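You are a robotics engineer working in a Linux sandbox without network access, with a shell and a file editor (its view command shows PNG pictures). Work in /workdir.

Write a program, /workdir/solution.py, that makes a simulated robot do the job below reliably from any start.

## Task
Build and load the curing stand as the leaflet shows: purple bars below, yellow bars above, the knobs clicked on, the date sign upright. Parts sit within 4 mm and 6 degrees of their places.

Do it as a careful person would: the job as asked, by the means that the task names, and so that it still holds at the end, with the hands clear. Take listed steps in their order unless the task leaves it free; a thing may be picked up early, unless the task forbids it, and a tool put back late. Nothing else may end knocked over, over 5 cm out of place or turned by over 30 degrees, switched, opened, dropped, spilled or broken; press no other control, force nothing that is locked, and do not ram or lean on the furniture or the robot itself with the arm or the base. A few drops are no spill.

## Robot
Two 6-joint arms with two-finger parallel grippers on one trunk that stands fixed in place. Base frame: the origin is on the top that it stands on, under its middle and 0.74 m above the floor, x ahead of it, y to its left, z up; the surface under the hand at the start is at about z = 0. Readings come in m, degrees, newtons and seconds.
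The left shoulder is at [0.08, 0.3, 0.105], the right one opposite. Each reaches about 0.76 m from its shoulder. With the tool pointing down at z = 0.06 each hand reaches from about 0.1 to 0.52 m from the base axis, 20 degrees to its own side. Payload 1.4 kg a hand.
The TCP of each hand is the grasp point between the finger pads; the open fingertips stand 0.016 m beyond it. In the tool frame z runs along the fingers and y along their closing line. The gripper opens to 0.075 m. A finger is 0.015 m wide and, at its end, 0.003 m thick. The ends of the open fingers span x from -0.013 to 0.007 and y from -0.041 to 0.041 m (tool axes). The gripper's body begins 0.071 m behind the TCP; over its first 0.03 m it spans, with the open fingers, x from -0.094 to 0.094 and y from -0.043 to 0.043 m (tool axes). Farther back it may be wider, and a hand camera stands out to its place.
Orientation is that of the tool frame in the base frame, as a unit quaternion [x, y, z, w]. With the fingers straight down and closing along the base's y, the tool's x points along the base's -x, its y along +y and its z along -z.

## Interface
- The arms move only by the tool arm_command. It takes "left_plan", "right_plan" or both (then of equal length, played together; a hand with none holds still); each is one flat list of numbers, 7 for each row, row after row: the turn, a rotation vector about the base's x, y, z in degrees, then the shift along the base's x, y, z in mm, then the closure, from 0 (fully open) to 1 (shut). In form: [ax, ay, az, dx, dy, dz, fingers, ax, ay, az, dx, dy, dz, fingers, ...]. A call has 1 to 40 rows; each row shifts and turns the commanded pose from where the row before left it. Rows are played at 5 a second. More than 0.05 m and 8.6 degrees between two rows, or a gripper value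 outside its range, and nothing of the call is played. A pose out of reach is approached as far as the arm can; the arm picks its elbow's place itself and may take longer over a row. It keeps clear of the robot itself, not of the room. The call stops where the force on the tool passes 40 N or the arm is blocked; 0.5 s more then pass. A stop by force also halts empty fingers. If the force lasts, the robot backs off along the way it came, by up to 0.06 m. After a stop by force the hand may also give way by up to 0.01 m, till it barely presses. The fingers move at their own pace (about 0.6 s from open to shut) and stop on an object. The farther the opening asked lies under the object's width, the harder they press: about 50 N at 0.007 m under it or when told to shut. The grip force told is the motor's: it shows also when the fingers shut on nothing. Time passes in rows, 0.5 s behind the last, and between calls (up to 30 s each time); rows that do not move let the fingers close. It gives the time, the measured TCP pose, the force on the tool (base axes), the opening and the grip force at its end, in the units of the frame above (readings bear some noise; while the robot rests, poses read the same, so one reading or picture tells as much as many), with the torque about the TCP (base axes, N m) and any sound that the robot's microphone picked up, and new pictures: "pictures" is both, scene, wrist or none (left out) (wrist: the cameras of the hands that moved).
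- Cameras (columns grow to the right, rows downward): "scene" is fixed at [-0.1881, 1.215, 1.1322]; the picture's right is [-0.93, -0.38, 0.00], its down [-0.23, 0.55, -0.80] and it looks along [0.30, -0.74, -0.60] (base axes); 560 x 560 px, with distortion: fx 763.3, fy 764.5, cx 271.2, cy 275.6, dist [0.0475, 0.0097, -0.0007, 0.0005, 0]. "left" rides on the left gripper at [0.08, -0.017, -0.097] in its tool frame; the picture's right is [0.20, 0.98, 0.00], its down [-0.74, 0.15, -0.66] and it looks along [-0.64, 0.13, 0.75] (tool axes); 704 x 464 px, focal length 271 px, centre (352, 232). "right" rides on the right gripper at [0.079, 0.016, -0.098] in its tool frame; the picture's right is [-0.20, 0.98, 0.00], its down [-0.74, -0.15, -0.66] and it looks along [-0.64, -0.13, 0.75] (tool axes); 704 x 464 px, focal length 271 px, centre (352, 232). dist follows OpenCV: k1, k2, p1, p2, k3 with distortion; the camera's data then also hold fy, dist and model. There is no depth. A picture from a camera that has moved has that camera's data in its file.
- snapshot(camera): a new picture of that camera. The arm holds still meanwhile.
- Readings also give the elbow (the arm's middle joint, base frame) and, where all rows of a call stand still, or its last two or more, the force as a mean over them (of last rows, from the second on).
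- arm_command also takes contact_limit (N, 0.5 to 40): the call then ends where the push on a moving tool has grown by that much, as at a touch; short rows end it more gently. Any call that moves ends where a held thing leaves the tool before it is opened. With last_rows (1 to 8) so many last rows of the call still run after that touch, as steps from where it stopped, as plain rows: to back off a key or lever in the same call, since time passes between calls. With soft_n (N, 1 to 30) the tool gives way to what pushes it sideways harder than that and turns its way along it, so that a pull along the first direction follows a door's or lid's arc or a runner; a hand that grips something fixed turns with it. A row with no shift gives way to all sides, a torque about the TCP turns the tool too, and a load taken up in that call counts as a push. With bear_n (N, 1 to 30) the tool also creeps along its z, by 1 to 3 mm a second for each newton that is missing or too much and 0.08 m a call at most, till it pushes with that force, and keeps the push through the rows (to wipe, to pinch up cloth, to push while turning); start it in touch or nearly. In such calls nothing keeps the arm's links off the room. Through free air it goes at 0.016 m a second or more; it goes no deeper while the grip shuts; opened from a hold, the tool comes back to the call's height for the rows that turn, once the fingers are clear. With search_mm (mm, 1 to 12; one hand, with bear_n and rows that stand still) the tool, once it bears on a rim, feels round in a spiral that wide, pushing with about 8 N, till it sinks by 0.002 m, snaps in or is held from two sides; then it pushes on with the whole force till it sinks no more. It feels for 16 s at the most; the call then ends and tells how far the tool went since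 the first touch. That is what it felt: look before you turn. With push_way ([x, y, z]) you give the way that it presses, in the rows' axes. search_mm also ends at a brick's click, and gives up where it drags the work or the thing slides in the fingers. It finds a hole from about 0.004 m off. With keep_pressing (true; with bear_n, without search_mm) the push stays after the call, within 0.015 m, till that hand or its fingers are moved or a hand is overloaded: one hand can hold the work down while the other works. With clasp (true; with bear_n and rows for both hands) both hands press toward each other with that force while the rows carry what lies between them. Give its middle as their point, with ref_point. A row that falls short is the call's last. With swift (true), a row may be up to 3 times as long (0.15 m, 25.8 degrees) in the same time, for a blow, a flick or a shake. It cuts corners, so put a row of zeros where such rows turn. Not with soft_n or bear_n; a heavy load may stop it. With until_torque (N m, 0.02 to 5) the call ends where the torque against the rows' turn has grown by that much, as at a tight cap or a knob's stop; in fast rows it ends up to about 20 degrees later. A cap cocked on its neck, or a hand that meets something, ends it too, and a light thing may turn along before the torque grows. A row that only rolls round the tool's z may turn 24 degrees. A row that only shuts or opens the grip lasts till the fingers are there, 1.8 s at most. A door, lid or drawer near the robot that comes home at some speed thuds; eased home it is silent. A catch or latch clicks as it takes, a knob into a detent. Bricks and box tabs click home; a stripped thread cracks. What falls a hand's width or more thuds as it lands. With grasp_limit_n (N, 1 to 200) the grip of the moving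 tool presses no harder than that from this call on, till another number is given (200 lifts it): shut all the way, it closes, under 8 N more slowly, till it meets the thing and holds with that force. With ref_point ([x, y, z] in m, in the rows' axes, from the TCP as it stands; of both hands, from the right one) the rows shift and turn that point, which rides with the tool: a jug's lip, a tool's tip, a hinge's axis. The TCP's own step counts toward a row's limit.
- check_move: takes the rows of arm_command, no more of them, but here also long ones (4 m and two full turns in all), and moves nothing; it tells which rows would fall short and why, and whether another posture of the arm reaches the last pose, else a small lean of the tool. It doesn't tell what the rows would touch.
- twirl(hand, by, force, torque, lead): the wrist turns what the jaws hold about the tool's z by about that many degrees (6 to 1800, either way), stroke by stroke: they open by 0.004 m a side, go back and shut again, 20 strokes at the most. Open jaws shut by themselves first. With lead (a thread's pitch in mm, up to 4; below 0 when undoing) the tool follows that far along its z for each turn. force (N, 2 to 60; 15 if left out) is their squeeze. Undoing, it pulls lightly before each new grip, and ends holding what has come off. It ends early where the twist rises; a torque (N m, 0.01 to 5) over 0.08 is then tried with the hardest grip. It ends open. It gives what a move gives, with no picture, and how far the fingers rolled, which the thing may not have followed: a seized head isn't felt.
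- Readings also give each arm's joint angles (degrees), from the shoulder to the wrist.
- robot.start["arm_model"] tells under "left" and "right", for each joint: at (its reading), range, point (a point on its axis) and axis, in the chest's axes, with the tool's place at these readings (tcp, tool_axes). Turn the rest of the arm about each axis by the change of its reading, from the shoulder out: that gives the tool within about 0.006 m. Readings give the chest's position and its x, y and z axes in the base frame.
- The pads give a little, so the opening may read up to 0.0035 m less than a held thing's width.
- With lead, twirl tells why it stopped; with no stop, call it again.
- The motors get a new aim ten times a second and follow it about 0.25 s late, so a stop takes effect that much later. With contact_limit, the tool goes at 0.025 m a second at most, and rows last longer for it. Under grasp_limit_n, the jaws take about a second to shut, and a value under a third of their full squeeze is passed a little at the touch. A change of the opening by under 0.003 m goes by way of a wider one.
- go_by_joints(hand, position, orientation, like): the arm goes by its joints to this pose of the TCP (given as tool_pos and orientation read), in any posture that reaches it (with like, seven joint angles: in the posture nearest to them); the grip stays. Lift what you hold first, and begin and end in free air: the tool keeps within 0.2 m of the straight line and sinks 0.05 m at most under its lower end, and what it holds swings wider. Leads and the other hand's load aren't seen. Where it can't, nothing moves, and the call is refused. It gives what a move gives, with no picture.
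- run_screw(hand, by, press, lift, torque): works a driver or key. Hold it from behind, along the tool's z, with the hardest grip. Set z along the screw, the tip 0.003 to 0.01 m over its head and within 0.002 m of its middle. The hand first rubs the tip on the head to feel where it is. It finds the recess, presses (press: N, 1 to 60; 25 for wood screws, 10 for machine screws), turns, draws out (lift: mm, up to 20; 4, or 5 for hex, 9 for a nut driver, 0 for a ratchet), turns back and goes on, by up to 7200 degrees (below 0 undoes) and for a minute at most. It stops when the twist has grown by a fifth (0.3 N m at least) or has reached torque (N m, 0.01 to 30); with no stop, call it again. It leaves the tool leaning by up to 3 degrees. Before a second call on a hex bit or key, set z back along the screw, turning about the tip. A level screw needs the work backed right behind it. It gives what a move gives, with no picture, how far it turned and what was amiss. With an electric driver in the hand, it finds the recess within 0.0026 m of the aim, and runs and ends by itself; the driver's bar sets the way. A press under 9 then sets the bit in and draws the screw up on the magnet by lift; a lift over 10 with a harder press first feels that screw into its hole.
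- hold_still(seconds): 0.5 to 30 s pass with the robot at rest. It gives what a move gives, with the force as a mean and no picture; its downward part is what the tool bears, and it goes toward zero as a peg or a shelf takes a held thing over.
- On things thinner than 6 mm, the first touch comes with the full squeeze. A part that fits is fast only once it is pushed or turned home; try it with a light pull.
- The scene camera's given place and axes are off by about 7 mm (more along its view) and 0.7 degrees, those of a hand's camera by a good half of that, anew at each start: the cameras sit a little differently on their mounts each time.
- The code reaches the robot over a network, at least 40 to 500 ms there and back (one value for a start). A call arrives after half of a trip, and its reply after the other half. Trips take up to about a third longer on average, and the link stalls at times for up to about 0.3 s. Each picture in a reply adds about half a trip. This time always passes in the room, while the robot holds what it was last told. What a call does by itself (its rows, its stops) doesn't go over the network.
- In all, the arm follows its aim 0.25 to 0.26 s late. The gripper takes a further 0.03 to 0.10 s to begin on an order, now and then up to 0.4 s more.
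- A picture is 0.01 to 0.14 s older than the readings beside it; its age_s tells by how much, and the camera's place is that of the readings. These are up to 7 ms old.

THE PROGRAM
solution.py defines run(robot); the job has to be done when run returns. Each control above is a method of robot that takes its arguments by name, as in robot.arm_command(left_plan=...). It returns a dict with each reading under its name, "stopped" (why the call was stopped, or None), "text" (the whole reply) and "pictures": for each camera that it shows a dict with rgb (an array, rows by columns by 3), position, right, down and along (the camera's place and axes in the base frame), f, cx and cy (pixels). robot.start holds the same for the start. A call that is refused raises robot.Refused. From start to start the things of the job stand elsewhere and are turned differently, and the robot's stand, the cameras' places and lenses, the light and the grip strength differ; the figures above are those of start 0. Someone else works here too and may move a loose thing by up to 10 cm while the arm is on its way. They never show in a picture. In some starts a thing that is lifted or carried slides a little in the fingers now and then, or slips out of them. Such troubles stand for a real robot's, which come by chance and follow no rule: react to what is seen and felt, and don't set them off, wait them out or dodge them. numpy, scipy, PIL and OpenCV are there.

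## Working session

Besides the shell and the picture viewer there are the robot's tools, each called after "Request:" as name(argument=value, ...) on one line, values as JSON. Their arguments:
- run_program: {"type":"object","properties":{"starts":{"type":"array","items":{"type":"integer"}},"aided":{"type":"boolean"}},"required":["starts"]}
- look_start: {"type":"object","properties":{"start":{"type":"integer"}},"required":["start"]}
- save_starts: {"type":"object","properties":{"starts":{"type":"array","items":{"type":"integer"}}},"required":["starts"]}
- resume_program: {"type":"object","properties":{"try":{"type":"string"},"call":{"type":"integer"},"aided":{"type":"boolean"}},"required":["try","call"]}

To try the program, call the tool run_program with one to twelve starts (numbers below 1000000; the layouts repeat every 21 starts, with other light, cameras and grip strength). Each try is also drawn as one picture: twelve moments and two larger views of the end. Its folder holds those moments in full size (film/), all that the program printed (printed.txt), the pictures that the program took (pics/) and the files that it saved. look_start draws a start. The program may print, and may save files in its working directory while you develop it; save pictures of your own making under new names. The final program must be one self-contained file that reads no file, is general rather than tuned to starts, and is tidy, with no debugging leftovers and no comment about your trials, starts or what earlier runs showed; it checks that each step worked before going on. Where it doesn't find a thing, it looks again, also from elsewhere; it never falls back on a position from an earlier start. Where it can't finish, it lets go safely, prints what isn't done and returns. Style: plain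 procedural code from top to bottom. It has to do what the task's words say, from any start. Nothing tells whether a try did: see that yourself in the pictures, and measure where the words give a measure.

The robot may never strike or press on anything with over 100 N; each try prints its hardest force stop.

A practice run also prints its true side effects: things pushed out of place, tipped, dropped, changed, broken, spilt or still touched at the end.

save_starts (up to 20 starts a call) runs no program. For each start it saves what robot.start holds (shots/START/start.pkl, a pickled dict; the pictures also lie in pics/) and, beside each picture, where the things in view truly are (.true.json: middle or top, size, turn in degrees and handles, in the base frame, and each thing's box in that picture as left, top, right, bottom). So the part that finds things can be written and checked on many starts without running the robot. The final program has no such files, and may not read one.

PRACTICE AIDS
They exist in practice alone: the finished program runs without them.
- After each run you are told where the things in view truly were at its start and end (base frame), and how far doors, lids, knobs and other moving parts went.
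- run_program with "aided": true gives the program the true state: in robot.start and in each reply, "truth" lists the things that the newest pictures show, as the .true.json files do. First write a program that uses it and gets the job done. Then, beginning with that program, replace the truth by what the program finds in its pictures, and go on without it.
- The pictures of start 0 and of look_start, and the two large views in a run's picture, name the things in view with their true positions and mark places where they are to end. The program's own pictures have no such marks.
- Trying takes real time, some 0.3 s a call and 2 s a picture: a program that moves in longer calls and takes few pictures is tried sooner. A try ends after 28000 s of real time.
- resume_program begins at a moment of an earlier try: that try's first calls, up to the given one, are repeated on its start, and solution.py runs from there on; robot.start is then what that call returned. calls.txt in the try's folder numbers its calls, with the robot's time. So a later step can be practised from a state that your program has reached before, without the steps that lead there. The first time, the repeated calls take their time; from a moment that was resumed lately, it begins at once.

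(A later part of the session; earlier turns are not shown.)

```bash
cd /workdir; cat src/s4* src/s5*
```

```text
from s3_see import *


# ---------------------------------------------------------------- calibration

# For each arm: six joint offsets, a step of its camera and a step of its foot.
CALIBRATION_SIGMA = np.tile(np.r_[0.8, 0.45, 0.6, 2.5, 2.5, 2.5, spread(0.15, 0.15, 0.5, 0.5), spread(0.2, 0.01, 7, 2.5)], 2)
CALIBRATION = np.zeros(36)
PLAY = spread(0.12, 0.12, 0.5, 0.5)


def calibrate_mount(hand, views):
    """Finds the camera's true place on the hand from the outline of the open and shut fingers."""
    views = [dict(view, C=np.eye(4)) for view in views if view["hand"] == hand and not 0.002 < view["width"] < 0.07]
    tries = [dict(kind="jaws", T=inv(ARMS[hand]["mount"])) for _ in range(2)]
    best = max(tries, key=lambda jaws: fit(views, jaws, spread(0.2, 0.2, 3, 4.5)))
    fit(views, best, spread(0.2, 0.2, 2, 2), search=False)
    ARMS[hand]["mount"] = inv(best["T"])
    return best["match"]


def camera_jacobian(view):
    """How the view's camera moves with the calibration values."""
    hand, J = view["hand"], np.zeros((6, 36))
    k = 18 * list(SIDE).index(hand)
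    nudged = tool_of(hand, true_joints(hand, view["read"]) + 0.01 * np.eye(6)) @ ARMS[hand]["mount"]
    J[:, k:k + 6] = np.array([step_between(view["C"], C) for C in nudged]).T / 0.01
    J[:3, k + 6:k + 9] = J[3:, k + 9:k + 12] = view["tool"][:3, :3]
    J[:, k + 12:k + 18] = carried_to(view["C"][:3, 3] - ARMS[hand]["foot"][:3, 3])
    return J


def adjust_arms(step, views):
    CALIBRATION[:] += step
    for hand, values in zip(SIDE, step.reshape(2, 18)):
        arm = ARMS[hand]
        arm.update(offsets=arm["offsets"] + values[:6], mount=moved(arm["mount"], values[6:12]), foot=moved(arm["foot"], values[12:]))
    for view in views:
        place_view(view)


def calibration_prior():
    return np.diag(CALIBRATION_SIGMA**-2), -CALIBRATION / CALIBRATION_SIGMA**2


def find_features(view):
    grey = np.clip(view["image"].mean(2), 0, 255).astype(np.uint8)
    sift = cv2.SIFT_create(2000, contrastThreshold=0.012, enable_precise_upscale=True)
    keys, codes = sift.detectAndCompute(grey, view["open"].astype(np.uint8))
    if len(keys) < 2:
        return np.zeros((2, 2)), np.zeros((2, 128), np.float32)
    return np.array([key.pt for key in keys]), np.sqrt(codes / codes.sum(1, keepdims=True))


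def match_features(views, features, band):
    """Pairs of views with the pixels that show the same spots; the sight lines may miss by band radians."""
    pairs = []
    for i, j in zip(*np.triu_indices(len(views), 1)):
        (a, b), (uv_a, codes_a), (uv_b, codes_b) = (views[i], views[j]), features[i], features[j]
        ray_a, ray_b, line = rays(a, uv_a), rays(b, uv_b), unit(b["C"][:3, 3] - a["C"][:3, 3])
        near = np.abs(unit(np.cross(line, ray_a)) @ ray_b.T) < band
        near &= np.arccos(ray_b @ line) > np.arccos(ray_a @ line)[:, None] - band
        unlike = np.where(near, 1 - codes_a @ codes_b.T, 1.0)
        two, nearest = np.partition(unlike, 1, axis=1)[:, :2], unlike.argmin(1)
        clear = (two[:, 0] < np.minimum(0.6 * two[:, 1], 0.13)) & (unlike.argmin(0)[nearest] == np.arange(len(nearest)))
        if clear.sum() >= 10:
            uv_a, uv_b = uv_a[clear], uv_b[nearest[clear]]
            flat = [(uv - view["centre"]) / view["f"] for uv, view in ((uv_a, a), (uv_b, b))]
            good = cv2.findEssentialMat(*flat, np.eye(3), cv2.USAC_ACCURATE, 0.999, 1 / a["f"])[1]
            if good is not None and good.sum() >= 10:
                pairs.append((a, b, uv_a[good.ravel() > 0], uv_b[good.ravel() > 0]))
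    return pairs


def feature_terms(pairs, sigma):
    """Normal equations for the calibration step that makes the sight lines to the same spots meet."""
    H, g = np.zeros((36, 36)), np.zeros(36)
    for a, b, uv_a, uv_b in pairs:
        ray_a, ray_b, line = rays(a, uv_a), rays(b, uv_b), b["C"][:3, 3] - a["C"][:3, 3]
        side_a, side_b, normal = np.cross(ray_b, line), np.cross(line, ray_a), np.cross(ray_a, ray_b)
        size = np.sqrt((side_a**2).sum(1) + (side_b**2).sum(1)) + 1e-9
        miss = normal @ line / size
        J = np.c_[np.cross(ray_a, side_a), -normal] @ camera_jacobian(a) + np.c_[np.cross(ray_b, side_b), normal] @ camera_jacobian(b)
        J = J / size[:, None]
        weight = min(1, 30 / len(miss)) / (1 + (miss / sigma) ** 2) ** 2 / (0.5 * sigma) ** 2
        H, g = H + J.T @ (J * weight[:, None]), g - J.T @ (weight * miss)
    return H, g


def calibrate_by_features(views):
    features = [find_features(view) for view in views]
    for band, sigmas in ((0.18, (6, 4, 3, 2, 1.5, 1, 1, 0.7, 0.7)), (0.04, (1, 1, 0.7, 0.7, 0.5, 0.5, 0.4, 0.4))):
        pairs = match_features(views, features, band)
        for sigma in np.radians(sigmas):
            (H0, g0), (H, g) = calibration_prior(), feature_terms(pairs, sigma)
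            adjust_arms(np.linalg.solve(H0 + H, g0 + g), views)
    return pairs


def calibrate_by_things(views, things, pairs):
    """Refines the calibration and the places of things on the table together, on their edges."""
    size = 36 + 3 * len(things)
    for width in (3.5, 3.0, 2.5, 2.0, 1.5, 1.2, 1.0):
        H, g = np.diag(np.r_[np.zeros(36), np.tile([0.05, 0.005, 0.005], len(things)) ** -2.0]), np.zeros(size)
        for terms in (calibration_prior(), feature_terms(pairs, np.radians(0.8))):
            H[:36, :36], g[:36] = H[:36, :36] + terms[0], g[:36] + terms[1]
        for view in views:
            camera = np.c_[camera_jacobian(view), np.zeros((6, size - 36)), np.eye(6)]
            A, b = np.diag(np.r_[np.zeros(size), PLAY**-2]), np.zeros(size + 6)
            for k, thing in enumerate(things):
                for _, edges in edges_in([view], thing, things):
                    J = -carried_to(thing["T"][:3, 3] - view["C"][:3, 3]) @ camera
                    J[2:5, 36 + 3 * k:39 + 3 * k] += np.eye(3)
                    terms = edge_terms(view, edges, width)
                    A, b = A + J.T @ terms[0] @ J, b + J.T @ terms[1]
            play = A[:size, size:] @ np.linalg.inv(A[size:, size:])
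            H, g = H + A[:size, :size] - play @ A[size:, :size], g + b[:size] - play @ b[size:]
        step = np.linalg.solve(H, g)
        adjust_arms(step[:36], views)
        for thing, values in zip(things, step[36:].reshape(-1, 3)):
            thing["T"] = moved(thing["T"], np.r_[0, 0, values, 0])
from s4_cal import *


# ---------------------------------------------------------------- finding things

CELL = 0.004
GROUND = np.stack(np.meshgrid(np.arange(-0.08, 0.68, CELL), np.arange(-1.0, 0.8, CELL), [0.0], indexing="ij"), -1)[:, :, 0]
STANDING = shift(0, 0, 0.0296)
# The ways in which a thing can rest on the table; the first is the one that it is laid out in.
BAR_RESTS = [STANDING, shift(0, 0, 0.0122) @ turn(X, 90), shift(0, 0, 0.0441) @ turn(Y, 90)]
RESTS = {"purple": BAR_RESTS, "yellow": BAR_RESTS, "leaflet": [turn(Y, 30)], "post": [shift(-0.063, 0, 0.01) @ turn(Y, 90)],
         "knob": [np.eye(4), shift(-0.011, 0, 0.0115) @ turn(Y, 90)]}
YAWS = {"base": np.arange(0, 360, 5), "post": np.arange(0, 360, 6), "knob": np.arange(0, 360, 30), "leaflet": [-3, 0, 3]}
COLOURED = ("purple", "yellow", "knob")


def from_above(views, kind, heights, known):
    """For each height, a map of how like the kind's material the spots look, where no known thing hides or mimics them."""
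    total = np.zeros((len(heights),) + GROUND.shape[:2] + (2,), np.float32)
    alike = [thing for thing in known if kind not in COLOURED or thing["kind"] in (kind, "leaflet")]
    for view in views:
        free = view["open"] & np.isinf(depth_map(view, alike))
        sight = np.where(free, depth_map(view, known if kind in COLOURED else []), 0)
        layers = np.dstack([likeness(view, kind), np.minimum(sight, 9)])
        for k, z in enumerate(heights):
            spots = GROUND + [0, 0, z]
            like, reach = cv2.split(cv2.remap(layers, project(view, spots).astype(np.float32), None, cv2.INTER_NEAREST))
            seen = np.linalg.norm(spots - view["C"][:3, 3], axis=-1) < reach
            total[k] += np.dstack([like * seen, seen])
    return total[..., 0] / (total[..., 1] + 0.2)


def filling(kind, T, spots):
    """Weights that count the spots inside the thing for it, and those close round it against it."""
    gap = gaps(spots.reshape(-1, 3), dict(kind=kind, T=T)).reshape(spots.shape[:-1])
    inside, round_it = gap < 0, (gap > 0.003) & (gap < 0.013)
    return (inside / inside.sum() - 0.7 * round_it / round_it.sum()).astype(np.float32)


def likely_poses(views, kind, rest, known, count, where):
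    """The poses at which the thing's shape best fills a patch of its colour, with their scores."""
    corners = apply(rest, np.vstack(SHAPES[kind]["solids"]))
    heights = min(corners[:, Z].max(), 0.11) * np.array([0.15, 0.45, 0.62, 0.9])
    maps = from_above(views, kind, heights, known)
    steps = CELL * np.arange(-(n := int(np.linalg.norm(corners[:, :2], axis=1).max() / CELL) + 4), n + 1)
    template = filling(kind, rest, np.stack(np.meshgrid(steps, steps, heights, indexing="ij"), -1))
    yaws, scores = YAWS.get(kind, np.arange(0, 180, 6)), []
    for yaw in yaws:
        turned = cv2.warpAffine(template, cv2.getRotationMatrix2D((n, n), float(yaw), 1), template.shape[:2])
        scores.append(sum(cv2.filter2D(layer, -1, turned[..., k], borderType=cv2.BORDER_CONSTANT) for k, layer in enumerate(maps)))
    best = np.max(scores, 0) * where
    i, j = np.nonzero((best >= cv2.dilate(best, np.ones((7, 7)))) & (best > 0.08))
    order = np.argsort(-best[i, j])[:count]
    return [(best[i, j], shift(*GROUND[i, j]) @ turn(Z, yaws[np.argmax([s[i, j] for s in scores])]) @ rest) for i, j in zip(i[order], j[order])]


def likely_tumbles(views, kind, known, where):
    """Poses in any attitude, also on top of other things, at which the shape best fills a volume of its colour."""
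    volume = np.moveaxis(from_above(views, kind, np.arange(0, 0.23, 1.5 * CELL), known), 0, -1)
    corners = np.vstack(SHAPES[kind]["solids"])
    middle, half = (corners.max(0) + corners.min(0)) / 2, np.ptp(corners, axis=0) / 2
    spots = RANDOM.uniform(-half - 0.013, half + 0.013, (600, 3))
    weights, cell = filling(kind, shift(*-middle), spots), CELL * np.array([1, 1, 1.5])
    smooth = ndimage.gaussian_filter(volume, half.min() / cell) - 0.7 * ndimage.gaussian_filter(volume, half.max() / cell)
    smooth *= where[..., None]
    peaks = np.argwhere((smooth == ndimage.maximum_filter(smooth, 9)) & (smooth > 0.08))
    poses = []
    for peak in sorted(peaks, key=lambda peak: -smooth[tuple(peak)])[:4] * 3:
        best = shift(*(GROUND[0, 0] + peak * cell))[None]
        for scale in (9, 0.5, 0.3, 0.2, 0.1):
            tries = shift(*RANDOM.normal(size=(3, 1000)) * min(scale, 0.5) * half.max() * 0.6)
            tries[:, :3, :3] = Rotation.from_rotvec(scale * RANDOM.normal(size=(1000, 3))).as_matrix()
            tries = np.vstack([best, best[RANDOM.integers(len(best), size=1000)] @ tries])
            cells = np.moveaxis((apply(tries, spots) - GROUND[0, 0]) / cell, -1, 0)
            score = ndimage.map_coordinates(volume, cells, order=0) @ weights
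            best = tries[np.argsort(-score)[:8]]
        poses.append((score.max() * where[tuple(peak[:2])], best[0] @ shift(*-middle)))
    return poses


def overlap(thing, other):
    return (gaps(apply(thing["T"], SHAPES[thing["kind"]]["points"][::5] * 0.9), other) < 0).mean() > 0.05


def contents(thing):
    """The single things that a found thing consists of."""
    if thing["kind"] == "holder":
        return [thing, dict(kind="sign", T=thing["T"] @ shift(0, 0, 0.008), on="holder")]
    if thing["kind"] == "full rack":
        return [dict(thing, kind="rack")] + [dict(kind="post", T=thing["T"] @ shift(x / 1000, 0, 0.006), on="rack") for x in RACK_HOLES]
    return [thing]


def on_table(views, kind, count, known, rests=1, where=True):
    """Candidates for things of that kind that rest on the table besides the known ones."""
    tries = []
    for rest in RESTS.get(kind, [np.eye(4)])[:rests]:
        for score, T in likely_poses(views, kind, rest, known, count + 4, where):
            tries.append(dict(kind=kind, T=T, score=score))
            fit(views, tries[-1], spread(0.01, 2 if kind in ("base", "deck") else 6, 6, 0.01), known)
            if kind == "holder":
                tries[-1]["match"] = (tries[-1]["match"] + agreement(views, contents(tries[-1])[1], known + tries[-1:])[0]) / 2
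    return tries


def tumbled(views, kind, known, where):
    """Candidates for a thing of that kind that has fallen and lies anyhow."""
    tries = [dict(kind=kind, T=T, score=score, tumbled=True) for score, T in likely_tumbles(views, kind, known, where)]
    for thing in tries:
        fit(views, thing, spread(8, 8, 5, 5), known)
        fit(views, thing, spread(3, 3, 2, 2), known)
        if kind in ("post", "knob"):
            thing["T"] = thing["T"] @ turn(Z, np.degrees(np.arctan2(thing["T"][Z, Y], thing["T"][Z, X])))
    tries = [thing for thing in tries if kind != "knob" or thing["T"][Z, Z] > -0.4]
    return [thing for thing in tries if not any(overlap(thing, other) for other in known)]


def find(views, kind, count, known, where=True):
    """The likeliest so many things of that kind that stand on the table besides the known ones."""
    found, tries = [], on_table(views, kind, count, known, where=where)
    while len(found) < count and tries:
        best = max(tries, key=lambda thing: thing["score"] * thing["match"])
        found.append(best)
        tries = [thing for thing in tries if thing is not best and not overlap(thing, best)]
    for thing in found:
        fit(views, thing, spread(0.01, 3, 3, 0.01), known + found)
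    return found


def leaflet_line(pairs):
    """The cells along the foot of the leaning leaflets, from the spots on them that two views show."""
    feet = [np.zeros(0)]
    for a, b, uv_a, uv_b in pairs:
        ray_a, ray_b, line = rays(a, uv_a), rays(b, uv_b), b["C"][:3, 3] - a["C"][:3, 3]
        normal = np.cross(ray_a, ray_b)
        spots = a["C"][:3, 3] + ray_a * ((np.cross(line, ray_b) * normal).sum(1) / (normal**2).sum(1))[:, None]
        feet.append((spots @ [1, 0, -np.tan(np.radians(30))])[(spots[:, Z] > 0.03) & (spots[:, Z] < 0.3)])
    votes = (np.abs(np.concatenate(feet) - GROUND[:, :1, X]) < 0.008).sum(1) * (GROUND[:, 0, X] > 0.4)
    return np.abs(GROUND[..., X] - GROUND[votes.argmax(), 0, X]) < 0.015


def map_patches(views, kind, heights, least, known):
    """For each cell, how far it is from the patches of that kind, of so many cells at least, that are no part of the job."""
    patch = from_above(views, kind, heights, known).min(0) > 0.55
    for thing in known:
        patch[patch] = gaps(GROUND[patch] + [0, 0, 0.02], thing) > (0.1 if thing["kind"] == "leaflet" else 0.02)
    _, labels, stats, _ = cv2.connectedComponentsWithStats(patch.astype(np.uint8))
    patch &= stats[labels, cv2.CC_STAT_AREA] > least
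    return CELL * (cv2.distanceTransform((~patch).astype(np.uint8), cv2.DIST_L2, 5) - 1)
```

```bash
cd /workdir; cat src/s6* src/s7*
```

```text
from s5_find import *


# ---------------------------------------------------------------- keeping clear

THINGS = []
STRUCK = {hand: [] for hand in SIDE}  # postures in which a move has failed; two strikes rule one out
CLUTTER, LITTER = np.ones((2,) + GROUND.shape[:2])  # distances from other work's wooden parts, and from all that is not bare table
CLUTTER_TOP = 0.06
OPEN = 0.075
FAR = 0.04  # gaps wider than this are not told apart
PARKED = np.array([-45.0, -22, 90, 75, 90, 0])
# Balls (x, y, z, radius) that fill one finger, and the rest of the left hand with its camera.
FINGER_BALLS = np.array([[x, y, z, r] for z, back, outer, r in
                         ((15.5, -2.6, 1.8, 1), (6, -11.4, 3.1, 1), (-3, -19, 5, 1), (-13, -28, 6.5, 2), (-25, -38, 11.5, 2),
                          (-37, -47, 16.5, 3), (-50, -58, 22, 3), (-66, -88, 22, 5))
                         for x in np.linspace(back + 1, 6, 2 + int(-back / 14)) for y in (0, outer - 1)]) / 1000
HAND_BALLS = np.array([[x, y, -79, 15] for x in np.linspace(-82, -5, 5) for y in (-31, -10, 10, 31)]
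                      + [[-44, 0, z, r] for z, r in ((-110, 33), (-135, 33), (-165, 40))]
                      + [[x, -x / 6, -116, 13] for x in (0, 20, 40, 60)] + [[90, -18, -112, 22]]) / 1000
# Balls along the arm, in the frames of the elbow, the forearm's end and the wrist.
LINK_BALLS = [np.array(balls) / 1000 for balls in ([[0, 0, z, 46] for z in (-110, -55, 0)],
                                                   [[x, 0, 0, 42] for x in (-220, -165, -110, -55, 0)],
                                                   [[0, 0, 35, 38], [68, 0, 3, 46]])]


def hand_balls(hand, tool, width, load):
    """Middles and radii of balls that fill the hand and its load."""
    balls = np.vstack([FINGER_BALLS, FINGER_BALLS * [1, -1, 1, 1], HAND_BALLS * [1, SIDE[hand], 1, 1]])
    if load:
        points = apply(load["grip"], SHAPES[load["kind"]]["points"][::4])
        balls = np.vstack([balls, np.c_[points, np.zeros(len(points))]])
    sides = np.r_[np.repeat([0.5, -0.5], len(FINGER_BALLS)), np.zeros(len(balls) - 2 * len(FINGER_BALLS))]
    return apply(tool, balls[:, :3] + np.multiply.outer(width, np.outer(sides, [0, 1, 0]))), balls[:, 3]


def without(*left_out):
    return [thing for thing in THINGS if not any(thing is skip for skip in left_out)]


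def obstacles(hand, *left_out):
    other = "left" if hand == "right" else "right"
    parked = dict(kind="parked arm", T=FOOT[other] @ turn(Z, PARKED[0] * SENSE[other][0]))
    return without(*left_out) + [parked]


def map_table(views):
    CLUTTER[:] = map_patches(views, "clutter", [0.02, 0.045], 60, THINGS)
    LITTER[:] = map_patches(views, "litter", [0.003, 0.012], 12, THINGS)


def under(chart, points):
    cells = np.clip(np.rint((points[..., :2] - GROUND[0, 0, :2]) / CELL).astype(int), 0, np.array(chart.shape) - 1)
    return chart[cells[..., 0], cells[..., 1]]


def free_space(points, radii, things):
    """The gap that each ball leaves to the things and the clutter."""
    radii = np.broadcast_to(radii, points.shape[:-1])
    gap = np.hypot(np.maximum(under(CLUTTER, points), 0), np.maximum(points[..., Z] - CLUTTER_TOP, 0)) - radii
    x, y, z, reach = *np.moveaxis(points, -1, 0).copy(), radii + FAR
    for thing in things:
        corners = apply(thing["T"], np.vstack(SHAPES[thing["kind"]]["solids"]))
        low, high = corners.min(0), corners.max(0)
        near = (y > low[Y] - reach) & (y < high[Y] + reach) & (x > low[X] - reach) & (x < high[X] + reach) & (z < high[Z] + reach)
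        if near.any():
            gap[near] = np.minimum(gap[near], gaps(points[near], thing) - radii[near])
    return np.minimum(gap, FAR)


def clearance(hand, q, width, things, load=None):
    """The least gap round the arm at joint angles q; the fingertips and the load may come close to the table."""
    frames = arm_frames(hand, q)
    points, radii = hand_balls(hand, frames[-1], width, load)
    from_elbow = apply(inv(frames[1]), points)
    from_elbow[..., Z] -= np.clip(from_elbow[..., Z], -0.264, 0)
    to_upper_arm = np.linalg.norm(from_elbow, axis=-1) - radii - 0.045
    points = np.concatenate([points] + [apply(frame, balls[:, :3]) for frame, balls in zip(frames[1:], LINK_BALLS)], -2)
    radii = np.r_[radii, np.vstack(LINK_BALLS)[:, 3]]
    height = (points[..., Z] - radii) * np.where(radii < 0.0015, 5, 1)
    return np.minimum(np.minimum(free_space(points, radii, things), height).min(-1), to_upper_arm.min(-1))


def densify(hand, corners):
    """Joint angles along a path through these ones, a small step apart."""
    path = [corners[0]]
    for a, b in zip(corners, corners[1:]):
        count = 1 + int(np.abs((b - a) * [1.5, 1.5, 1.5, 1, 1, 0.5]).max() / 3)
        path += list(np.linspace(a, b, count + 1)[1:])


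def find_path(hand, start, end, width, things, load=None):
    """A path of joint angles that keeps clear of the things, by way of raised postures where needed; or None."""
    ends = np.array([start, end])
    end_gaps, end_places = clearance(hand, ends, width, things, load), tool_of(hand, ends)[:, :3, 3]
    best, best_slack, raised = None, -1, ends.copy()
    raised[:, 1:5] = [-20, 85, 62, 90]
    for attempt in range(400):
        share = np.full((2, 1), attempt / 5) if attempt < 6 else RANDOM.uniform(0, 1.1, (2, 6)) * RANDOM.uniform(0.3, 1, (2, 1))
        vias = ends + share * (raised - ends) + min(attempt // 12, 3) / 2 * RANDOM.normal(size=(2, 6)) * [8, 6, 6, 8, 10, 25]
        path = densify(hand, [start, *np.clip(vias, np.minimum(LOW + 6, ends), np.maximum(HIGH - 6, ends)), end])
        away = np.linalg.norm(tool_of(hand, path)[:, None, :3, 3] - end_places, axis=-1)
        gap, near_ends = clearance(hand, path, width, things, load), (end_gaps - 0.004 + 0.15 * away).min(1)
        slack = (gap - np.minimum(near_ends, 0.028)).min()
        if slack > best_slack and (gap > np.minimum(near_ends + 0.001, 0.005)).all():
            best, best_slack = path, slack
        if best_slack >= 0 or (attempt >= 60 and best is not None):
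            break
    return best


# ---------------------------------------------------------------- grips and places

def grips(width, spots, leans, facing=np.eye(4), slant=0):
    """Grips across that width with the pads' ends at these spots of a part, leaning about the closing line.

    With a slant, the part is let go as deep in the slot as it goes at that angle, and drops the rest.
    """
    release = shift(0, 0.0003, 0.012 - 0.00135 / np.tan(np.radians(slant))) @ turn(X, slant) if slant else np.eye(4)
    return [(width / 1000, abs(spot[X]) / 50 + slant / 6, release,
             shift(*np.array(spot) / 1000) @ facing @ turn(Y, -lean) @ DOWN @ shift(0, 0, -0.009)) for spot in spots for lean in leans]


def part(all_grips, same, entry, anchor, places, rise=0.045):
    """A kind of part: its grips, the turns that leave it the same, how deep it sits, on what, where, and how high it is lifted."""
    widths, costs, releases, poses = map(np.array, zip(*all_grips))
    return dict(widths=widths, costs=costs - costs.min(), releases=releases, grips=poses,
                same=same, entry=entry, anchor=anchor, places=places, rise=rise)


HALF_TURNS = turn(Z, np.array([0, 180]))
ALL_ROUND = turn(Z, np.arange(0, 360, 20))
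BAR_TURNS = np.vstack([HALF_TURNS, HALF_TURNS @ turn(X, 180)])
BAR_GRIPS = (grips(24.4, [(0, 0, 8), (-22, 0, 8), (22, 0, 8)], range(-45, 46, 15)) + grips(24.4, [(0, 0, 16), (-22, 0, 16), (22, 0, 16)], (52, 60))
             + grips(59.2, [(0, 0, 0), (-18, 0, 0), (18, 0, 0)], range(-60, 61, 15), turn(X, 90)))
SIGN_GRIPS = [grip for slant in (11, 14, 17) for grip in grips(4, [(0, 0, 39), (-18, 0, 39), (18, 0, 39)], range(-40, 51, 10), slant=slant)]
POCKETS = [shift(x, 0, 0) @ turn(Z, 90) @ STANDING for x in (-0.072, -0.024, 0.024, 0.072)]
HOLES = [shift(x / 1000, y / 1000, 0) for x, y in CORNERS]
# The leaflet's steps, in their order. The sign goes in aslant, so that the hand stays clear of the deck above it.
PARTS = {
    "purple": part(BAR_GRIPS, BAR_TURNS, 0.006, "base", shift(0, 0, 0.02) @ POCKETS),
    "post": part(grips(20, [(0, 0, 80)], range(-90, 91, 10)), ALL_ROUND, 0.014, "base", shift(0, 0, 0.006) @ HOLES),
    "deck": part(grips(24, [(x, y, 11) for x in (0, -48, 48) for y in (-40, 40)], range(-30, 31, 10)), HALF_TURNS, 0.024, "base",
                 [shift(0, 0, 0.108)], rise=0.036),
    "knob": part(grips(23, [(0, 0, 12)], range(-90, 91, 10)), ALL_ROUND, 0.012, "deck", shift(0, 0, 0.0124) @ HOLES),
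    "yellow": part(BAR_GRIPS, BAR_TURNS, 0.006, "deck", shift(0, 0, 0.012) @ POCKETS),
    "sign": part(SIGN_GRIPS, HALF_TURNS, 0.012, "base", [shift(0, -0.074, 0.008)], rise=0.03),
}


def backed(tool, distance):
    """The tool's pose drawn back by that distance, as straight up as it goes without a push on the pads."""
    way = unit([0, 0, 1] - tool[..., Z, Y, None] * tool[..., :3, Y])
    return shift(*np.moveaxis(distance * way, -1, 0)) @ tool


def rate_grips(hand, kind, T, things, spare=0.014, lift=up):
    """Ratings and tool poses for the part at pose T, by way of turning it and by grip; below 0 where one cannot be had."""
    tools = T @ PARTS[kind]["same"][:, None] @ PARTS[kind]["grips"]
    q = joints_of(hand, np.array([lift(tools, share * PARTS[kind]["rise"]) for share in (0.1, 0.5, 1)]))
    slack = room(hand, q).min(0)
    strikes = (np.abs(q[0, ..., None, :] - np.reshape(STRUCK[hand], (-1, 6))).max(-1) < 5).sum(-1)
    rating, ok = np.full(slack.shape, -1.0), (slack > 2) & (tools[..., Z, Z] < -0.3) & (np.abs(tools[..., Z, Y]) < 0.75) & (strikes < 2)
    if ok.any():
        grip = np.nonzero(ok)[1]
        gap = clearance(hand, q[:, ok], np.minimum(PARTS[kind]["widths"][grip] + spare, OPEN), things).min(0)
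        strain = ramp(q[0, ok, 2], 65, 35) + ramp(q[0, ok, 0], 65, 90) + np.abs(q[0, ok, 4] - 90) / 90 + PARTS[kind]["costs"][grip]
        strain += (0.5 * (1 + tools[..., Z, Z]) + tools[..., Z, Y] ** 2 + 0.7 * strikes)[ok]
        eyes, mouth = (up(tools[ok], 0.02) @ ARMS[hand]["mount"])[:, :3, 3], up(T, PARTS[kind]["entry"] + 0.004).reshape(-1, 4, 4)[0, :3, 3]
        blind = np.any([hidden(mouth, eyes, thing, 0.002) for thing in things], axis=0)
        rating[ok] = np.where(gap > 0.003, 5 + 2 * ramp(gap, 0.002, 0.012) + ramp(slack[ok], 3, 12) - strain - 0.7 * blind, -1)
    return rating, tools


def best_ways(hand, options):
    """For each grip, the best rating and its tool pose among these ratings and tool poses."""
    ratings, tools = (np.vstack(column) for column in zip(*options))
    return dict(hand=hand, ratings=ratings.max(0), tools=tools[ratings.argmax(0), np.arange(ratings.shape[1])])


def rate_picks(hand, thing):
    """The best way to take the thing with each grip. The shutting jaws may also turn a bar into line."""
    options = [rate_grips(hand, thing["kind"], thing["T"], obstacles(hand, thing), lift=backed)]
    for twist in (-15, 15, -25, 25, -35, 35, -45, 45) if thing["kind"] in ("purple", "yellow") and abs(thing["T"][Z, Z]) > 0.99 else ():
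        T = moved(thing["T"], np.r_[0, 0, np.radians(twist), 0, 0, 0])
        if free_space(apply(T, BAR["points"]), 0, obstacles(hand, thing)).min() > 0.004:
            rating, tools = rate_grips(hand, thing["kind"], T, obstacles(hand), OPEN)
            options.append((rating * (0.7 - abs(twist) / 150), tools))
    return dict(best_ways(hand, options), thing=thing)


def rate_puts(hand, thing, T, place=None):
    return dict(best_ways(hand, [rate_grips(hand, thing["kind"], T, obstacles(hand, thing))]), thing=thing, place=place)


def the(kind):
    return next(thing for thing in THINGS if thing["kind"] == kind)


def place_pose(kind, place):
    return the(PARTS[kind]["anchor"])["T"] @ PARTS[kind]["places"][place]


def free_places(kind):
    return sorted(set(range(len(PARTS[kind]["places"]))) - {thing.get("place") for thing in THINGS if thing["kind"] == kind})


def best_move(picks, puts, chance=0.0):
    """The best pair of a pick and a put with the same hand and grip; chance shuffles the ratings."""
    best = dict(rating=0)
    for pick in picks:
        for put in puts:
            both = pick["ratings"] + put["ratings"] + RANDOM.uniform(0, chance, len(put["ratings"]))
            rating = both * (np.minimum(pick["ratings"], put["ratings"]) > 0) * (pick["hand"] == put["hand"])
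            k = rating.argmax()
            if rating[k] > best["rating"]:
                best = dict(rating=rating[k], hand=pick["hand"], thing=pick["thing"], place=put["place"],
                            grip=k, take=pick["tools"][k], put=put["tools"][k])
    return best


def table_spots(thing):
    """How both hands could set the thing down on free spots of the table, in each way that it can rest."""
    spots = np.random.default_rng(1).uniform([0.08, -0.55, 0], [0.52, 0.55, 360], (400, 3))
    poses = [shift(x, y, 0) @ turn(Z, yaw) @ rest for x, y, yaw in spots for rest in RESTS.get(thing["kind"], [np.eye(4)])]
    points = apply(np.array(poses), SHAPES[thing["kind"]]["points"][::3])
    free = (free_space(points, 0, without(thing)).min(1) > 0.018) & (under(LITTER, points).min(1) > 0.025)
    return [[rate_puts(hand, thing, T) for hand in SIDE] for T in np.array(poses)[free]]


def plan_relay(picks, puts, spots, chance):
    """A move to the spot on the table from where the fewest further moves lead to a place."""
    for _ in range(3):
        merged = [dict(put, ratings=np.max([other["ratings"] for other in puts if other["hand"] == put["hand"]], 0)) for put in puts[:2]]
        puts = [dict(way, ratings=np.minimum(way["ratings"], onward / 2)) for ways in spots
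                if (onward := best_move(ways, merged)["rating"]) > 0 for way in ways]
        if (move := best_move(picks, puts, chance))["rating"] > 0:
            break
    return move


def rate_places(thing):
    """How both hands could set the thing in the free places on which nothing else lies."""
    kind, loose = thing["kind"], [other for other in without(thing) if other["kind"] in PARTS and "place" not in other]
    return [rate_puts(hand, thing, place_pose(kind, place) @ PARTS[kind]["releases"], place) for place in free_places(kind) for hand in SIDE
            if not any(overlap(dict(kind=kind, T=place_pose(kind, place)), other) for other in loose)]


def plan_move(kind, chance):
    """The next move for a part of that kind, fallen ones first: to a free place if one grip can do that, else to a better spot."""
    loose = [thing for thing in THINGS if thing["kind"] == kind and "place" not in thing]
    for group in ([thing for thing in loose if thing.get("tumbled")], loose):
        options = [(thing, [rate_picks(hand, thing) for hand in SIDE], rate_places(thing)) for thing in group]
        move = max((best_move(picks, puts, chance) for _, picks, puts in options), key=lambda move: move["rating"], default=dict(rating=0))
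        for thing, picks, puts in options:
            if move["rating"] == 0 and max(pick["ratings"].max() for pick in picks) > 0:
                move = plan_relay(picks, puts, table_spots(thing), chance)
        if move["rating"] > 0:
            return move
    raise RuntimeError(f"no hand can move a {kind} part" if loose else f"no loose {kind} part is in sight")
from s6_plan import *


# ---------------------------------------------------------------- moving

STIFFNESS = np.radians([80, 80, 80, 10, 10, 10])  # N m for each degree between a joint and its aim
# Friction holds each joint short of its aim; a dying wobble of the aim lets the joints settle on it.
SWAY = np.array([1, -1, 1, 1, 1, 1])
WOBBLE = np.outer([0.9, -0.9, 0.9, -0.9, 0.8, -0.8, 0.7, -0.7, 0.6, -0.6, 0.5, -0.5, 0.4, -0.4, 0.3, -0.3, 0], SWAY)


def note(reply):
    for hand, arm in ARMS.items():
        arm.update(read=told_joints(reply, hand), width=reply[hand + "_gripper_width"])
        arm["heard"] = arm.get("heard", "") + str(reply.get("heard") or "")
    return reply


def take_stock(reply, hand):
    """Takes the hand's pose in this reply for its commanded pose."""
    note(reply)
    ARMS[hand].update(command=told_tool(reply, hand), aim=told_joints(reply, hand), droop=np.zeros(6))


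def joints_now(hand):
    return true_joints(hand, ARMS[hand]["read"])


def tool_now(hand):
    return tool_of(hand, joints_now(hand))


def row_of(step, opening):
    return [*np.degrees(step[:3]), *(1000 * step[3:]), 1 - opening / OPEN]


def in_reach(robot, hand, tool):
    """Asks the robot whether the arm gets to that pose, with some room to spare, without meeting its body."""
    goal = read_joints(hand, joints_of(hand, tool))
    raised = np.r_[goal[0], PARKED[1:5], goal[5]]
    aims = np.vstack([np.linspace(ARMS[hand]["aim"], raised, 8)[1:], np.linspace(raised, goal, 4)[1:], goal + 1.3 * SWAY, goal - 1.3 * SWAY])
    poses = tool_of(hand, aims, told=True)
    rows = [row_of(step_between(A, B), 0.05) for A, B in zip([ARMS[hand]["command"], *poses], poses)]
    text = robot.check_move(**{hand + "_plan": np.ravel(rows).tolist()})["text"]
    dbg('  reach', text[:200]) if 'every row' not in text else None
    return not any(f"{len(rows) - k} (row" in text for k in range(3))


def send(robot, hand, aims, opening=None, picture=False):
    """Plays a row for each of these joint readings, with the jaws told to take that opening."""
    arm, aims, rows = ARMS[hand], np.array(aims), []
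    if np.isnan(aims).any():
        raise RuntimeError("a pose is out of reach")
    arm.update(aim=aims[-1], opening=arm["opening"] if opening is None else opening)
    stretch = np.minimum(7.2 * np.exp((34.6 - aims[:, 2]) / 9), 10)  # a nearly straight arm falls short
    for pose in tool_of(hand, aims + np.outer(stretch, [0, 0.55, -1, 0.55, 0, 0]), told=True):
        step, arm["command"] = step_between(arm["command"], pose), pose
        count = 1 + int(max(np.linalg.norm(step[:3]) / np.radians(8), np.linalg.norm(step[3:]) / 0.045))
        rows += [row_of(step / count, arm["opening"])] * count
    for first in range(0, len(rows), 40):
        plan = {hand + "_plan": np.ravel(rows[first:first + 40]).tolist()}
        reply = note(robot.arm_command(**plan, pictures="wrist" if picture else "none"))
        if reply["stopped"] or "out of reach" in reply["text"]:
            take_stock(reply, hand)
            raise RuntimeError(f"the {hand} arm was stopped: {reply['stopped'] or 'a pose is out of reach'}")
    return reply


def paced(hand, path, speed=1.0):
    """Aims along a path of true joint angles, slow at both ends."""
    if np.isnan(path).any():
        raise RuntimeError("a pose is out of reach")
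    path = np.vstack([ARMS[hand]["aim"], read_joints(hand, path[1:])])
    tools = tool_of(hand, path, told=True)
    steps = np.array([step_between(A, B) for A, B in zip(tools, tools[1:])])
    cost = np.maximum(np.linalg.norm(steps[:, :3], axis=1) / np.radians(5), np.linalg.norm(steps[:, 3:], axis=1) / 0.028)
    along = np.r_[0, np.cumsum(cost + 1e-6)] / speed
    marks = along[-1] * (1 - np.cos(np.linspace(0, np.pi, int(1.55 * along[-1]) + 3)[1:])) / 2
    return np.array([np.interp(marks, along, column) for column in path.T]).T


def slide(robot, hand, goal):
    """Moves the tool slowly and straight to the goal."""
    start = tool_now(hand)
    step = step_between(start, goal)
    line = joints_of(hand, np.array([moved(start, share * step) for share in np.linspace(0, 1, 6)]))
    send(robot, hand, paced(hand, line + ARMS[hand]["droop"], 0.4))


def travel(robot, hand, goal, opening=None, load=None):
    """Takes the arm, and the load in its hand, round the things to these true joint angles."""
    if np.isnan(goal).any():
        raise RuntimeError("a pose is out of reach")
    path = find_path(hand, joints_now(hand), goal, max(ARMS[hand]["width"], opening or 0), obstacles(hand, load), load)
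    if path is None:
        raise RuntimeError(f"the {hand} arm finds no way")
    ARMS[hand].update(droop=np.zeros(6), hover=0)
    send(robot, hand, paced(hand, path), opening)
    ARMS[hand]["hover"] = tool_of(hand, goal)[Z, 3]


def settle(robot, hand, goal, within=0.0009):
    """Brings the tool onto a goal that is close by, and learns how far the arm droops there."""
    arm, wanted = ARMS[hand], read_joints(hand, joints_of(hand, goal))
    for _ in range(4):
        send(robot, hand, wanted + arm["droop"] + WOBBLE)
        miss = step_between(tool_now(hand), goal)
        if np.linalg.norm(miss[3:]) < within:
            break
        arm["droop"] = np.clip(arm["droop"] + 0.65 * np.clip(wanted - arm["read"], -1.5, 1.5), -3, 3)
    dbg('  settle', _, miss[3:] * 1e3, np.degrees(miss[:3]), 'droop', arm['droop'], 'q', arm['read'].round())
    return np.linalg.norm(miss[3:])


def ease(robot, hand, goal, pace=0.002, circle=0.0, force=0.0):
    """Goes straight to the goal, wobbling and circling, and there pushes down with that force; gives the height left."""
    start = tool_now(hand)
    step = step_between(start, goal)
    count = 3 + int(np.linalg.norm(step[3:]) / pace)
    rows = np.arange(1, count + 8)
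    poses = [moved(start, min(k / count, 1) * step + size * np.r_[0, 0, 5 * np.sin(0.6 * k), np.cos(k), np.sin(k), 0])
             for k, size in zip(rows, circle * ramp(rows, 0, 3) * ramp(rows, count + 4, count))]
    q = joints_of(hand, np.array(poses))
    sink = (goal[Z, 3] - tool_of(hand, q[-1] + 0.01 * np.eye(6))[:, Z, 3]) / np.radians(0.01)
    aims = read_joints(hand, q) + ARMS[hand]["droop"] + np.outer(ramp(rows, count - 1, count + 5), force * sink / STIFFNESS)
    reply = send(robot, hand, aims + np.outer(0.6 * (-1) ** rows * (rows < rows[-1]), SWAY))
    dbg('  ease', force, circle * 1e3, step_between(goal, tool_now(hand))[3:] * 1e3, np.degrees(step_between(goal, tool_now(hand))[:3]), 'F', np.array(reply[hand + '_ft_force']), reply.get('heard', ''))
    return tool_now(hand)[Z, 3] - goal[Z, 3]


def relax(robot, hand):
    """Takes the push off by aiming at where the arm is."""
    aim, read = ARMS[hand]["aim"], ARMS[hand]["read"]
    send(robot, hand, np.linspace(aim, read, 3 + int(np.abs(aim - read).max() / 3))[1:])


def back_out(robot, hand):
    """Draws the tool back up to the height at which it last hung in free air."""
    height = ARMS[hand]["hover"] - tool_now(hand)[Z, 3]
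    if height > 0.008:
        slide(robot, hand, backed(tool_now(hand), height))


def set_jaws(robot, hand, opening):
    send(robot, hand, [ARMS[hand]["aim"]] * 3, opening)


def look(robot, hand):
    return make_view(send(robot, hand, [ARMS[hand]["aim"]], picture=True), hand)


def park(robot, hand):
    if np.abs(ARMS[hand]["aim"] - PARKED).max() > 3:
        travel(robot, hand, true_joints(hand, PARKED))
```

```bash
cd /workdir; cat src/s8*; cat dev/hook.py
```

```text
from s7_move import *


# ---------------------------------------------------------------- the survey

# Joint readings from which a hand camera overlooks its side of the table, and the jaws' opening for each.
SURVEY = [([-19, -26, 81, 80, 120, -73], OPEN), ([-27, -7, 105, 74, 132, -101], 0), ([-98, -20, 86, 73, 84, 97], 0),
          ([-88, -13, 110, 77, 56, 104], 0), ([-18, -10, 97, 77, 55, 104], 0), ([12, -2, 100, 78, 57, 94], 0),
          ([45, -15, 97, 76, 90, 0], OPEN), ([55, -12, 100, 76, 118, -95], 0)]
LAID_OUT = {"purple": 4, "knob": 4, "full rack": 1, "base": 1, "deck": 1, "yellow": 4, "holder": 1}
WANTED = {"base": 1, "purple": 4, "yellow": 4, "knob": 4, "deck": 1, "rack": 1, "post": 4, "holder": 1, "sign": 1}
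LAST_SEEN = {}  # for each kind, where a thing that has gone missing was
SURE = 0.62  # the least agreement with which a thing counts as found


def swing_to(robot, hand, read, opening=None):
    """Moves high over the table, straight to these joint readings."""
    send(robot, hand, paced(hand, densify(hand, [joints_now(hand), true_joints(hand, np.array(read, float))])), opening)


def raise_hands(robot):
    """Draws both hands straight up from between the things and parks them."""
    for hand, arm in ARMS.items():
        take_stock(robot.start, hand)
        arm.update(opening=OPEN, load=None, hover=0, mount=inv(arm["command"]) @ told_camera(robot.start["pictures"][hand]))
    for hand, arm in ARMS.items():
        start = arm["command"]
        x, y, _ = start[:3, 3] - FOOT[hand][:3, 3]
        outward = turn(Z, np.degrees(np.arctan2(y, x)))
        poses = [shift(*start[:2, 3], z) @ outward @ turn(Y, -lean) @ inv(outward) @ DOWN for z, lean in ((0.15, 6), (0.18, 13), (0.21, 20))]
        send(robot, hand, paced(hand, true_joints(hand, joints_of(hand, np.array([start] + poses), told=True)), 0.6))
        swing_to(robot, hand, PARKED)


def survey(robot):
    """Looks over the table with both hands, calibrates the arms on the pictures and finds all things."""
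    views = []
    for hand in SIDE:
        for read, opening in SURVEY:
            swing_to(robot, hand, read, opening)
            views.append(look(robot, hand))
        swing_to(robot, hand, PARKED, OPEN)
        calibrate_mount(hand, views)
    for view in views:
        place_view(view)
    pairs = calibrate_by_features(views)
    for calibrate_after in (("full rack", "deck", "holder"), ("holder",)):
        known, marks = find(views, "leaflet", 2, [], where=leaflet_line(pairs)), []
        for kind, count in LAID_OUT.items():
            marks += [thing for thing in find(views, kind, count, known + marks) if thing["match"] > 0.45]
            if kind in calibrate_after:
                calibrate_by_things(views, marks, pairs)
                marks = [thing for thing in marks if fit(views, thing, spread(0.01, 2, 4, 0.01), marks) > SURE - 0.1]
    known += [dict(kind="trunk", T=np.eye(4))] + [dict(kind="pedestal", T=arm["foot"]) for arm in ARMS.values()]
    dbg('survey', ' '.join('%s %.2f' % (t['kind'], t['match']) for t in marks))
    THINGS[:] = known + [single for thing in marks for single in contents(thing)]
    map_table(views)


def missing(kind):
    return WANTED[kind] - sum(thing["kind"] == kind for thing in THINGS)


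def with_riders(carrier):
    """The base, rack or holder and the parts that stand in it."""
    return [carrier] + [thing for thing in THINGS if thing.get("on") == carrier["kind"]]


def move_along(carrier, change):
    for thing in with_riders(carrier):
        thing["T"] = change @ thing["T"]


def follow(views, carrier):
    """Fits the base, rack or holder with all that stands in it, and looks round for it if it has been moved."""
    group = with_riders(carrier)
    whole, others = dict(carrier, riders=[(thing["kind"], inv(carrier["T"]) @ thing["T"]) for thing in group[1:]]), without(*group)
    tries = [refit(views, whole, spread(0.01, 1, 3, 0.01), others)]
    if tries[0]["match"] < SURE + 0.1:
        near = np.linalg.norm(GROUND - carrier["T"][:3, 3], axis=-1) < 0.16
        for _, T in likely_poses(views, carrier["kind"], np.eye(4), others, 5, near):
            tries += [refit(views, dict(whole, T=T @ half), spread(0.01, 2, 5, 0.01), others) for half in HALF_TURNS]
    best = max(tries, key=lambda thing: thing["match"] + 0.05 * (thing is tries[0]))
    dbg('  follow', carrier['kind'], '%.2f %.2f' % (tries[0]['match'], best['match']), step_between(carrier['T'], best['T'])[3:] * 1e3)
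    if best["match"] > 0.5:
        move_along(carrier, best["T"] @ inv(carrier["T"]))


def sits_in(thing, place):
    """Whether the part lies within the leaflet's measures of that place."""
    kind = thing["kind"]
    steps = np.array([step_between(thing["T"] @ same, place_pose(kind, place)) for same in PARTS[kind]["same"]])
    turned = np.linalg.norm(steps[:, :2 if kind in ("post", "knob") else 3], axis=1)
    return ((turned < np.radians(5)) & (np.abs(steps[:, 3:]).max(1) < 0.0045)).any()


def lose(thing):
    THINGS[:] = without(thing)
    LAST_SEEN[thing["kind"]] = thing["T"][:2, 3]


def rate_find(thing):
    return thing["match"] * thing["shown"] / (thing["shown"] + 25) + 0.3 * thing["score"] - 0.04 * thing.get("tumbled", 0)


def seated(views, kind):
    """Candidates for a part that has dropped right into a place, or back into its rack or holder."""
    places = free_places(kind) if not missing(PARTS[kind]["anchor"]) else []
    seats = [dict(kind=kind, T=place_pose(kind, place), tumbled=True) for place in places]
    for carrier in THINGS:
        seats += contents(dict(carrier, kind=carrier["kind"].replace("rack", "full rack")))[1:]
    seats = [seat for seat in seats if seat["kind"] == kind and not any(overlap(seat, thing) for thing in THINGS if thing["kind"] == kind)]
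    return [dict(refit(views, seat, spread(0.3, 1, 1, 0.3), THINGS), score=0.6) for seat in seats]


def seek(views, kind):
    """The likeliest thing of that kind besides the known ones, above all near where one went missing; or None."""
    where = np.exp(-((GROUND[..., :2] - LAST_SEEN.get(kind, GROUND[..., :2])) ** 2).sum(-1) / 0.45**2)
    tries = on_table(views, kind, 1, THINGS, 3, where) + (tumbled(views, kind, THINGS, where) + seated(views, kind) if kind in PARTS else [])
    dbg('  seek', kind, ' | '.join('%s%.2f s%.2f n%d %s z%.2f' % ('T' * t.get('tumbled', 0), t['match'], t['score'], t['shown'], (t['T'][:3, 3] * 1e3).round(), t['T'][2, 2]) for t in sorted(tries, key=rate_find)[::-1][:4]))
    return max((thing for thing in tries if thing["match"] > SURE + 0.05 * (kind not in COLOURED) and thing["shown"] > 50), key=rate_find, default=None)


def adopt(thing):
    """Adds a thing that was found; a part that sits in a place counts as placed."""
    kind = thing["kind"]
    dbg('  found', kind, thing['T'][:3, 3] * 1e3, thing['T'][:3, 2], truth(thing))
    for place in free_places(kind) if kind in PARTS and kind != "knob" and not missing(PARTS[kind]["anchor"]) else ():
        if sits_in(thing, place):
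            thing.update(T=place_pose(kind, place), place=place, on="base", tumbled=False)
    THINGS.extend(single for single in contents(thing) if missing(single["kind"]))


def recheck(views, thing):
    """Keeps a part that the views bear out, or else takes a clearly better find for it."""
    seen = refit(views, thing, spread(0.3, 1, 1.5, 0.6), without(thing))
    if seen["match"] < SURE and seen["shown"] > 30:
        dbg('  doubt', thing['kind'], thing.get('place'), thing['T'][:3, 3] * 1e3, '%.2f %d' % (seen['match'], seen['shown']), step_between(thing['T'], seen['T'])[3:] * 1e3)
        lose(thing)
        found = seek(views, thing["kind"])
        clicked = found and thing["kind"] == "knob" and "place" in thing and overlap(thing, found)
        if found and found["match"] > seen["match"] + 0.2 and not clicked:
            adopt(found)
        elif clicked or seen["match"] > 0.3:
            THINGS.append(thing)
    elif "on" not in thing:
        thing["T"] = seen["T"]


def look_again(robot):
    """Looks over the table from other places, and finds again what is not where it was."""
    views = []
    for hand in SIDE:
        for read, _ in SURVEY:
            goal = true_joints(hand, read + RANDOM.uniform(-1, 1, 6) * [10, 4, 4, 5, 10, 10])
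            if clearance(hand, goal, OPEN, obstacles(hand)) > 0.025:
                travel(robot, hand, goal, 0)
                views.append(look(robot, hand))
        park(robot, hand)
    for kind in WANTED:
        known = [thing for thing in THINGS if thing["kind"] == kind]
        while missing(kind) and (found := seek(views, kind)):
            adopt(found)
        for thing in known:
            if kind in PARTS:
                recheck(views, thing)
            else:
                follow(views, thing)
    map_table(views)
    if missing("base") or missing("deck"):
        raise RuntimeError("the base or the deck is not in sight")


# ======== development only
import pickle as _pk, time as _tm, os as _os, traceback as _tb
np.set_printoptions(precision=2, suppress=True, linewidth=200)
class _Logged:
    def __init__(s, robot, n=0):
        s._r, s.n, s.start, s.Refused = robot, n, robot.start, robot.Refused
        s.f = open('log.pk', 'wb'); s._put('start', {}, robot.start)
    def _put(s, name, kw, r):
        q = dict(r)
        if q.get('pictures'):
            q['pictures'] = {k: dict(p, rgb=cv2.imencode('.png', np.asarray(p['rgb']))[1]) for k, p in q['pictures'].items()}
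        state = (dict((h, dict(a)) for h, a in ARMS.items()), [dict(t) for t in THINGS]) if q.get('pictures') else None
        _pk.dump((s.n, name, kw, q, state), s.f); s.f.flush()
    def __getattr__(s, name):
        def call(**kw):
            try: r = getattr(s._r, name)(**kw)
            except s.Refused as e: print('REFUSED', name, e); raise
            s.n += 1; s._put(name, kw, r); CALL[0] = s.n
            if r.get('truth'): TRUTH[:] = r['truth']
            if r.get('heard') and r['heard'] != 'snap': print('  [%d] heard: %s' % (s.n, r['heard']))
            if r.get('stopped'): print('  [%d] stopped: %s' % (s.n, r['stopped']))
            return r
        return call
CALL = [0]; TRUTH = []
def truth(thing):
    if not TRUTH: return ''
    c = apply(thing['T'], np.vstack(SHAPES[thing['kind']]['solids'])); c = (c.min(0) + c.max(0)) / 2
    t = min(TRUTH, key=lambda t: np.linalg.norm(t['centre'] - c))
    return 'TRUE %s %s yaw %s tilt %s' % (t['name'].split()[-1], np.array(t['centre']) * 1e3, t['yaw'], t['tilt'])
def dbg(*a): print('[%d]' % CALL[0], *a)
def checkpoint(): _pk.dump((ARMS, THINGS, CLUTTER.astype(np.float32), CALIBRATION, LITTER.astype(np.float32), STRUCK, LAST_SEEN), open('cp%03d.pk' % CALL[0], 'wb'))
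def restore(robot):
    run_, n = open('/workdir/dev/resume.txt').read().split()
    a, t, c, cal, lit, st, ls = _pk.load(open('/workdir/runs/%s/cp%03d.pk' % (run_, int(n)), 'rb'))
    for h in a: a[h].setdefault('aim', joints_of(h, a[h]['command'], True)); a[h].setdefault('load', None)
    ARMS.update(a); THINGS[:] = t; CLUTTER[:] = c; CALIBRATION[:] = cal; LITTER[:] = lit; STRUCK.update(st); LAST_SEEN.update(ls); robot.n = CALL[0] = int(n)
_run = run
def run(robot):
    t0 = _tm.time(); robot = _Logged(robot)
    try:
        if robot.start['t'] > 1: restore(robot); go_on(robot)
        else: _run(robot)
    except Exception: print(_tb.format_exc())
    print(' ' * 2400 + 'real %.0f s, cpu %.0f s' % (_tm.time() - t0, _tm.process_time()))
```

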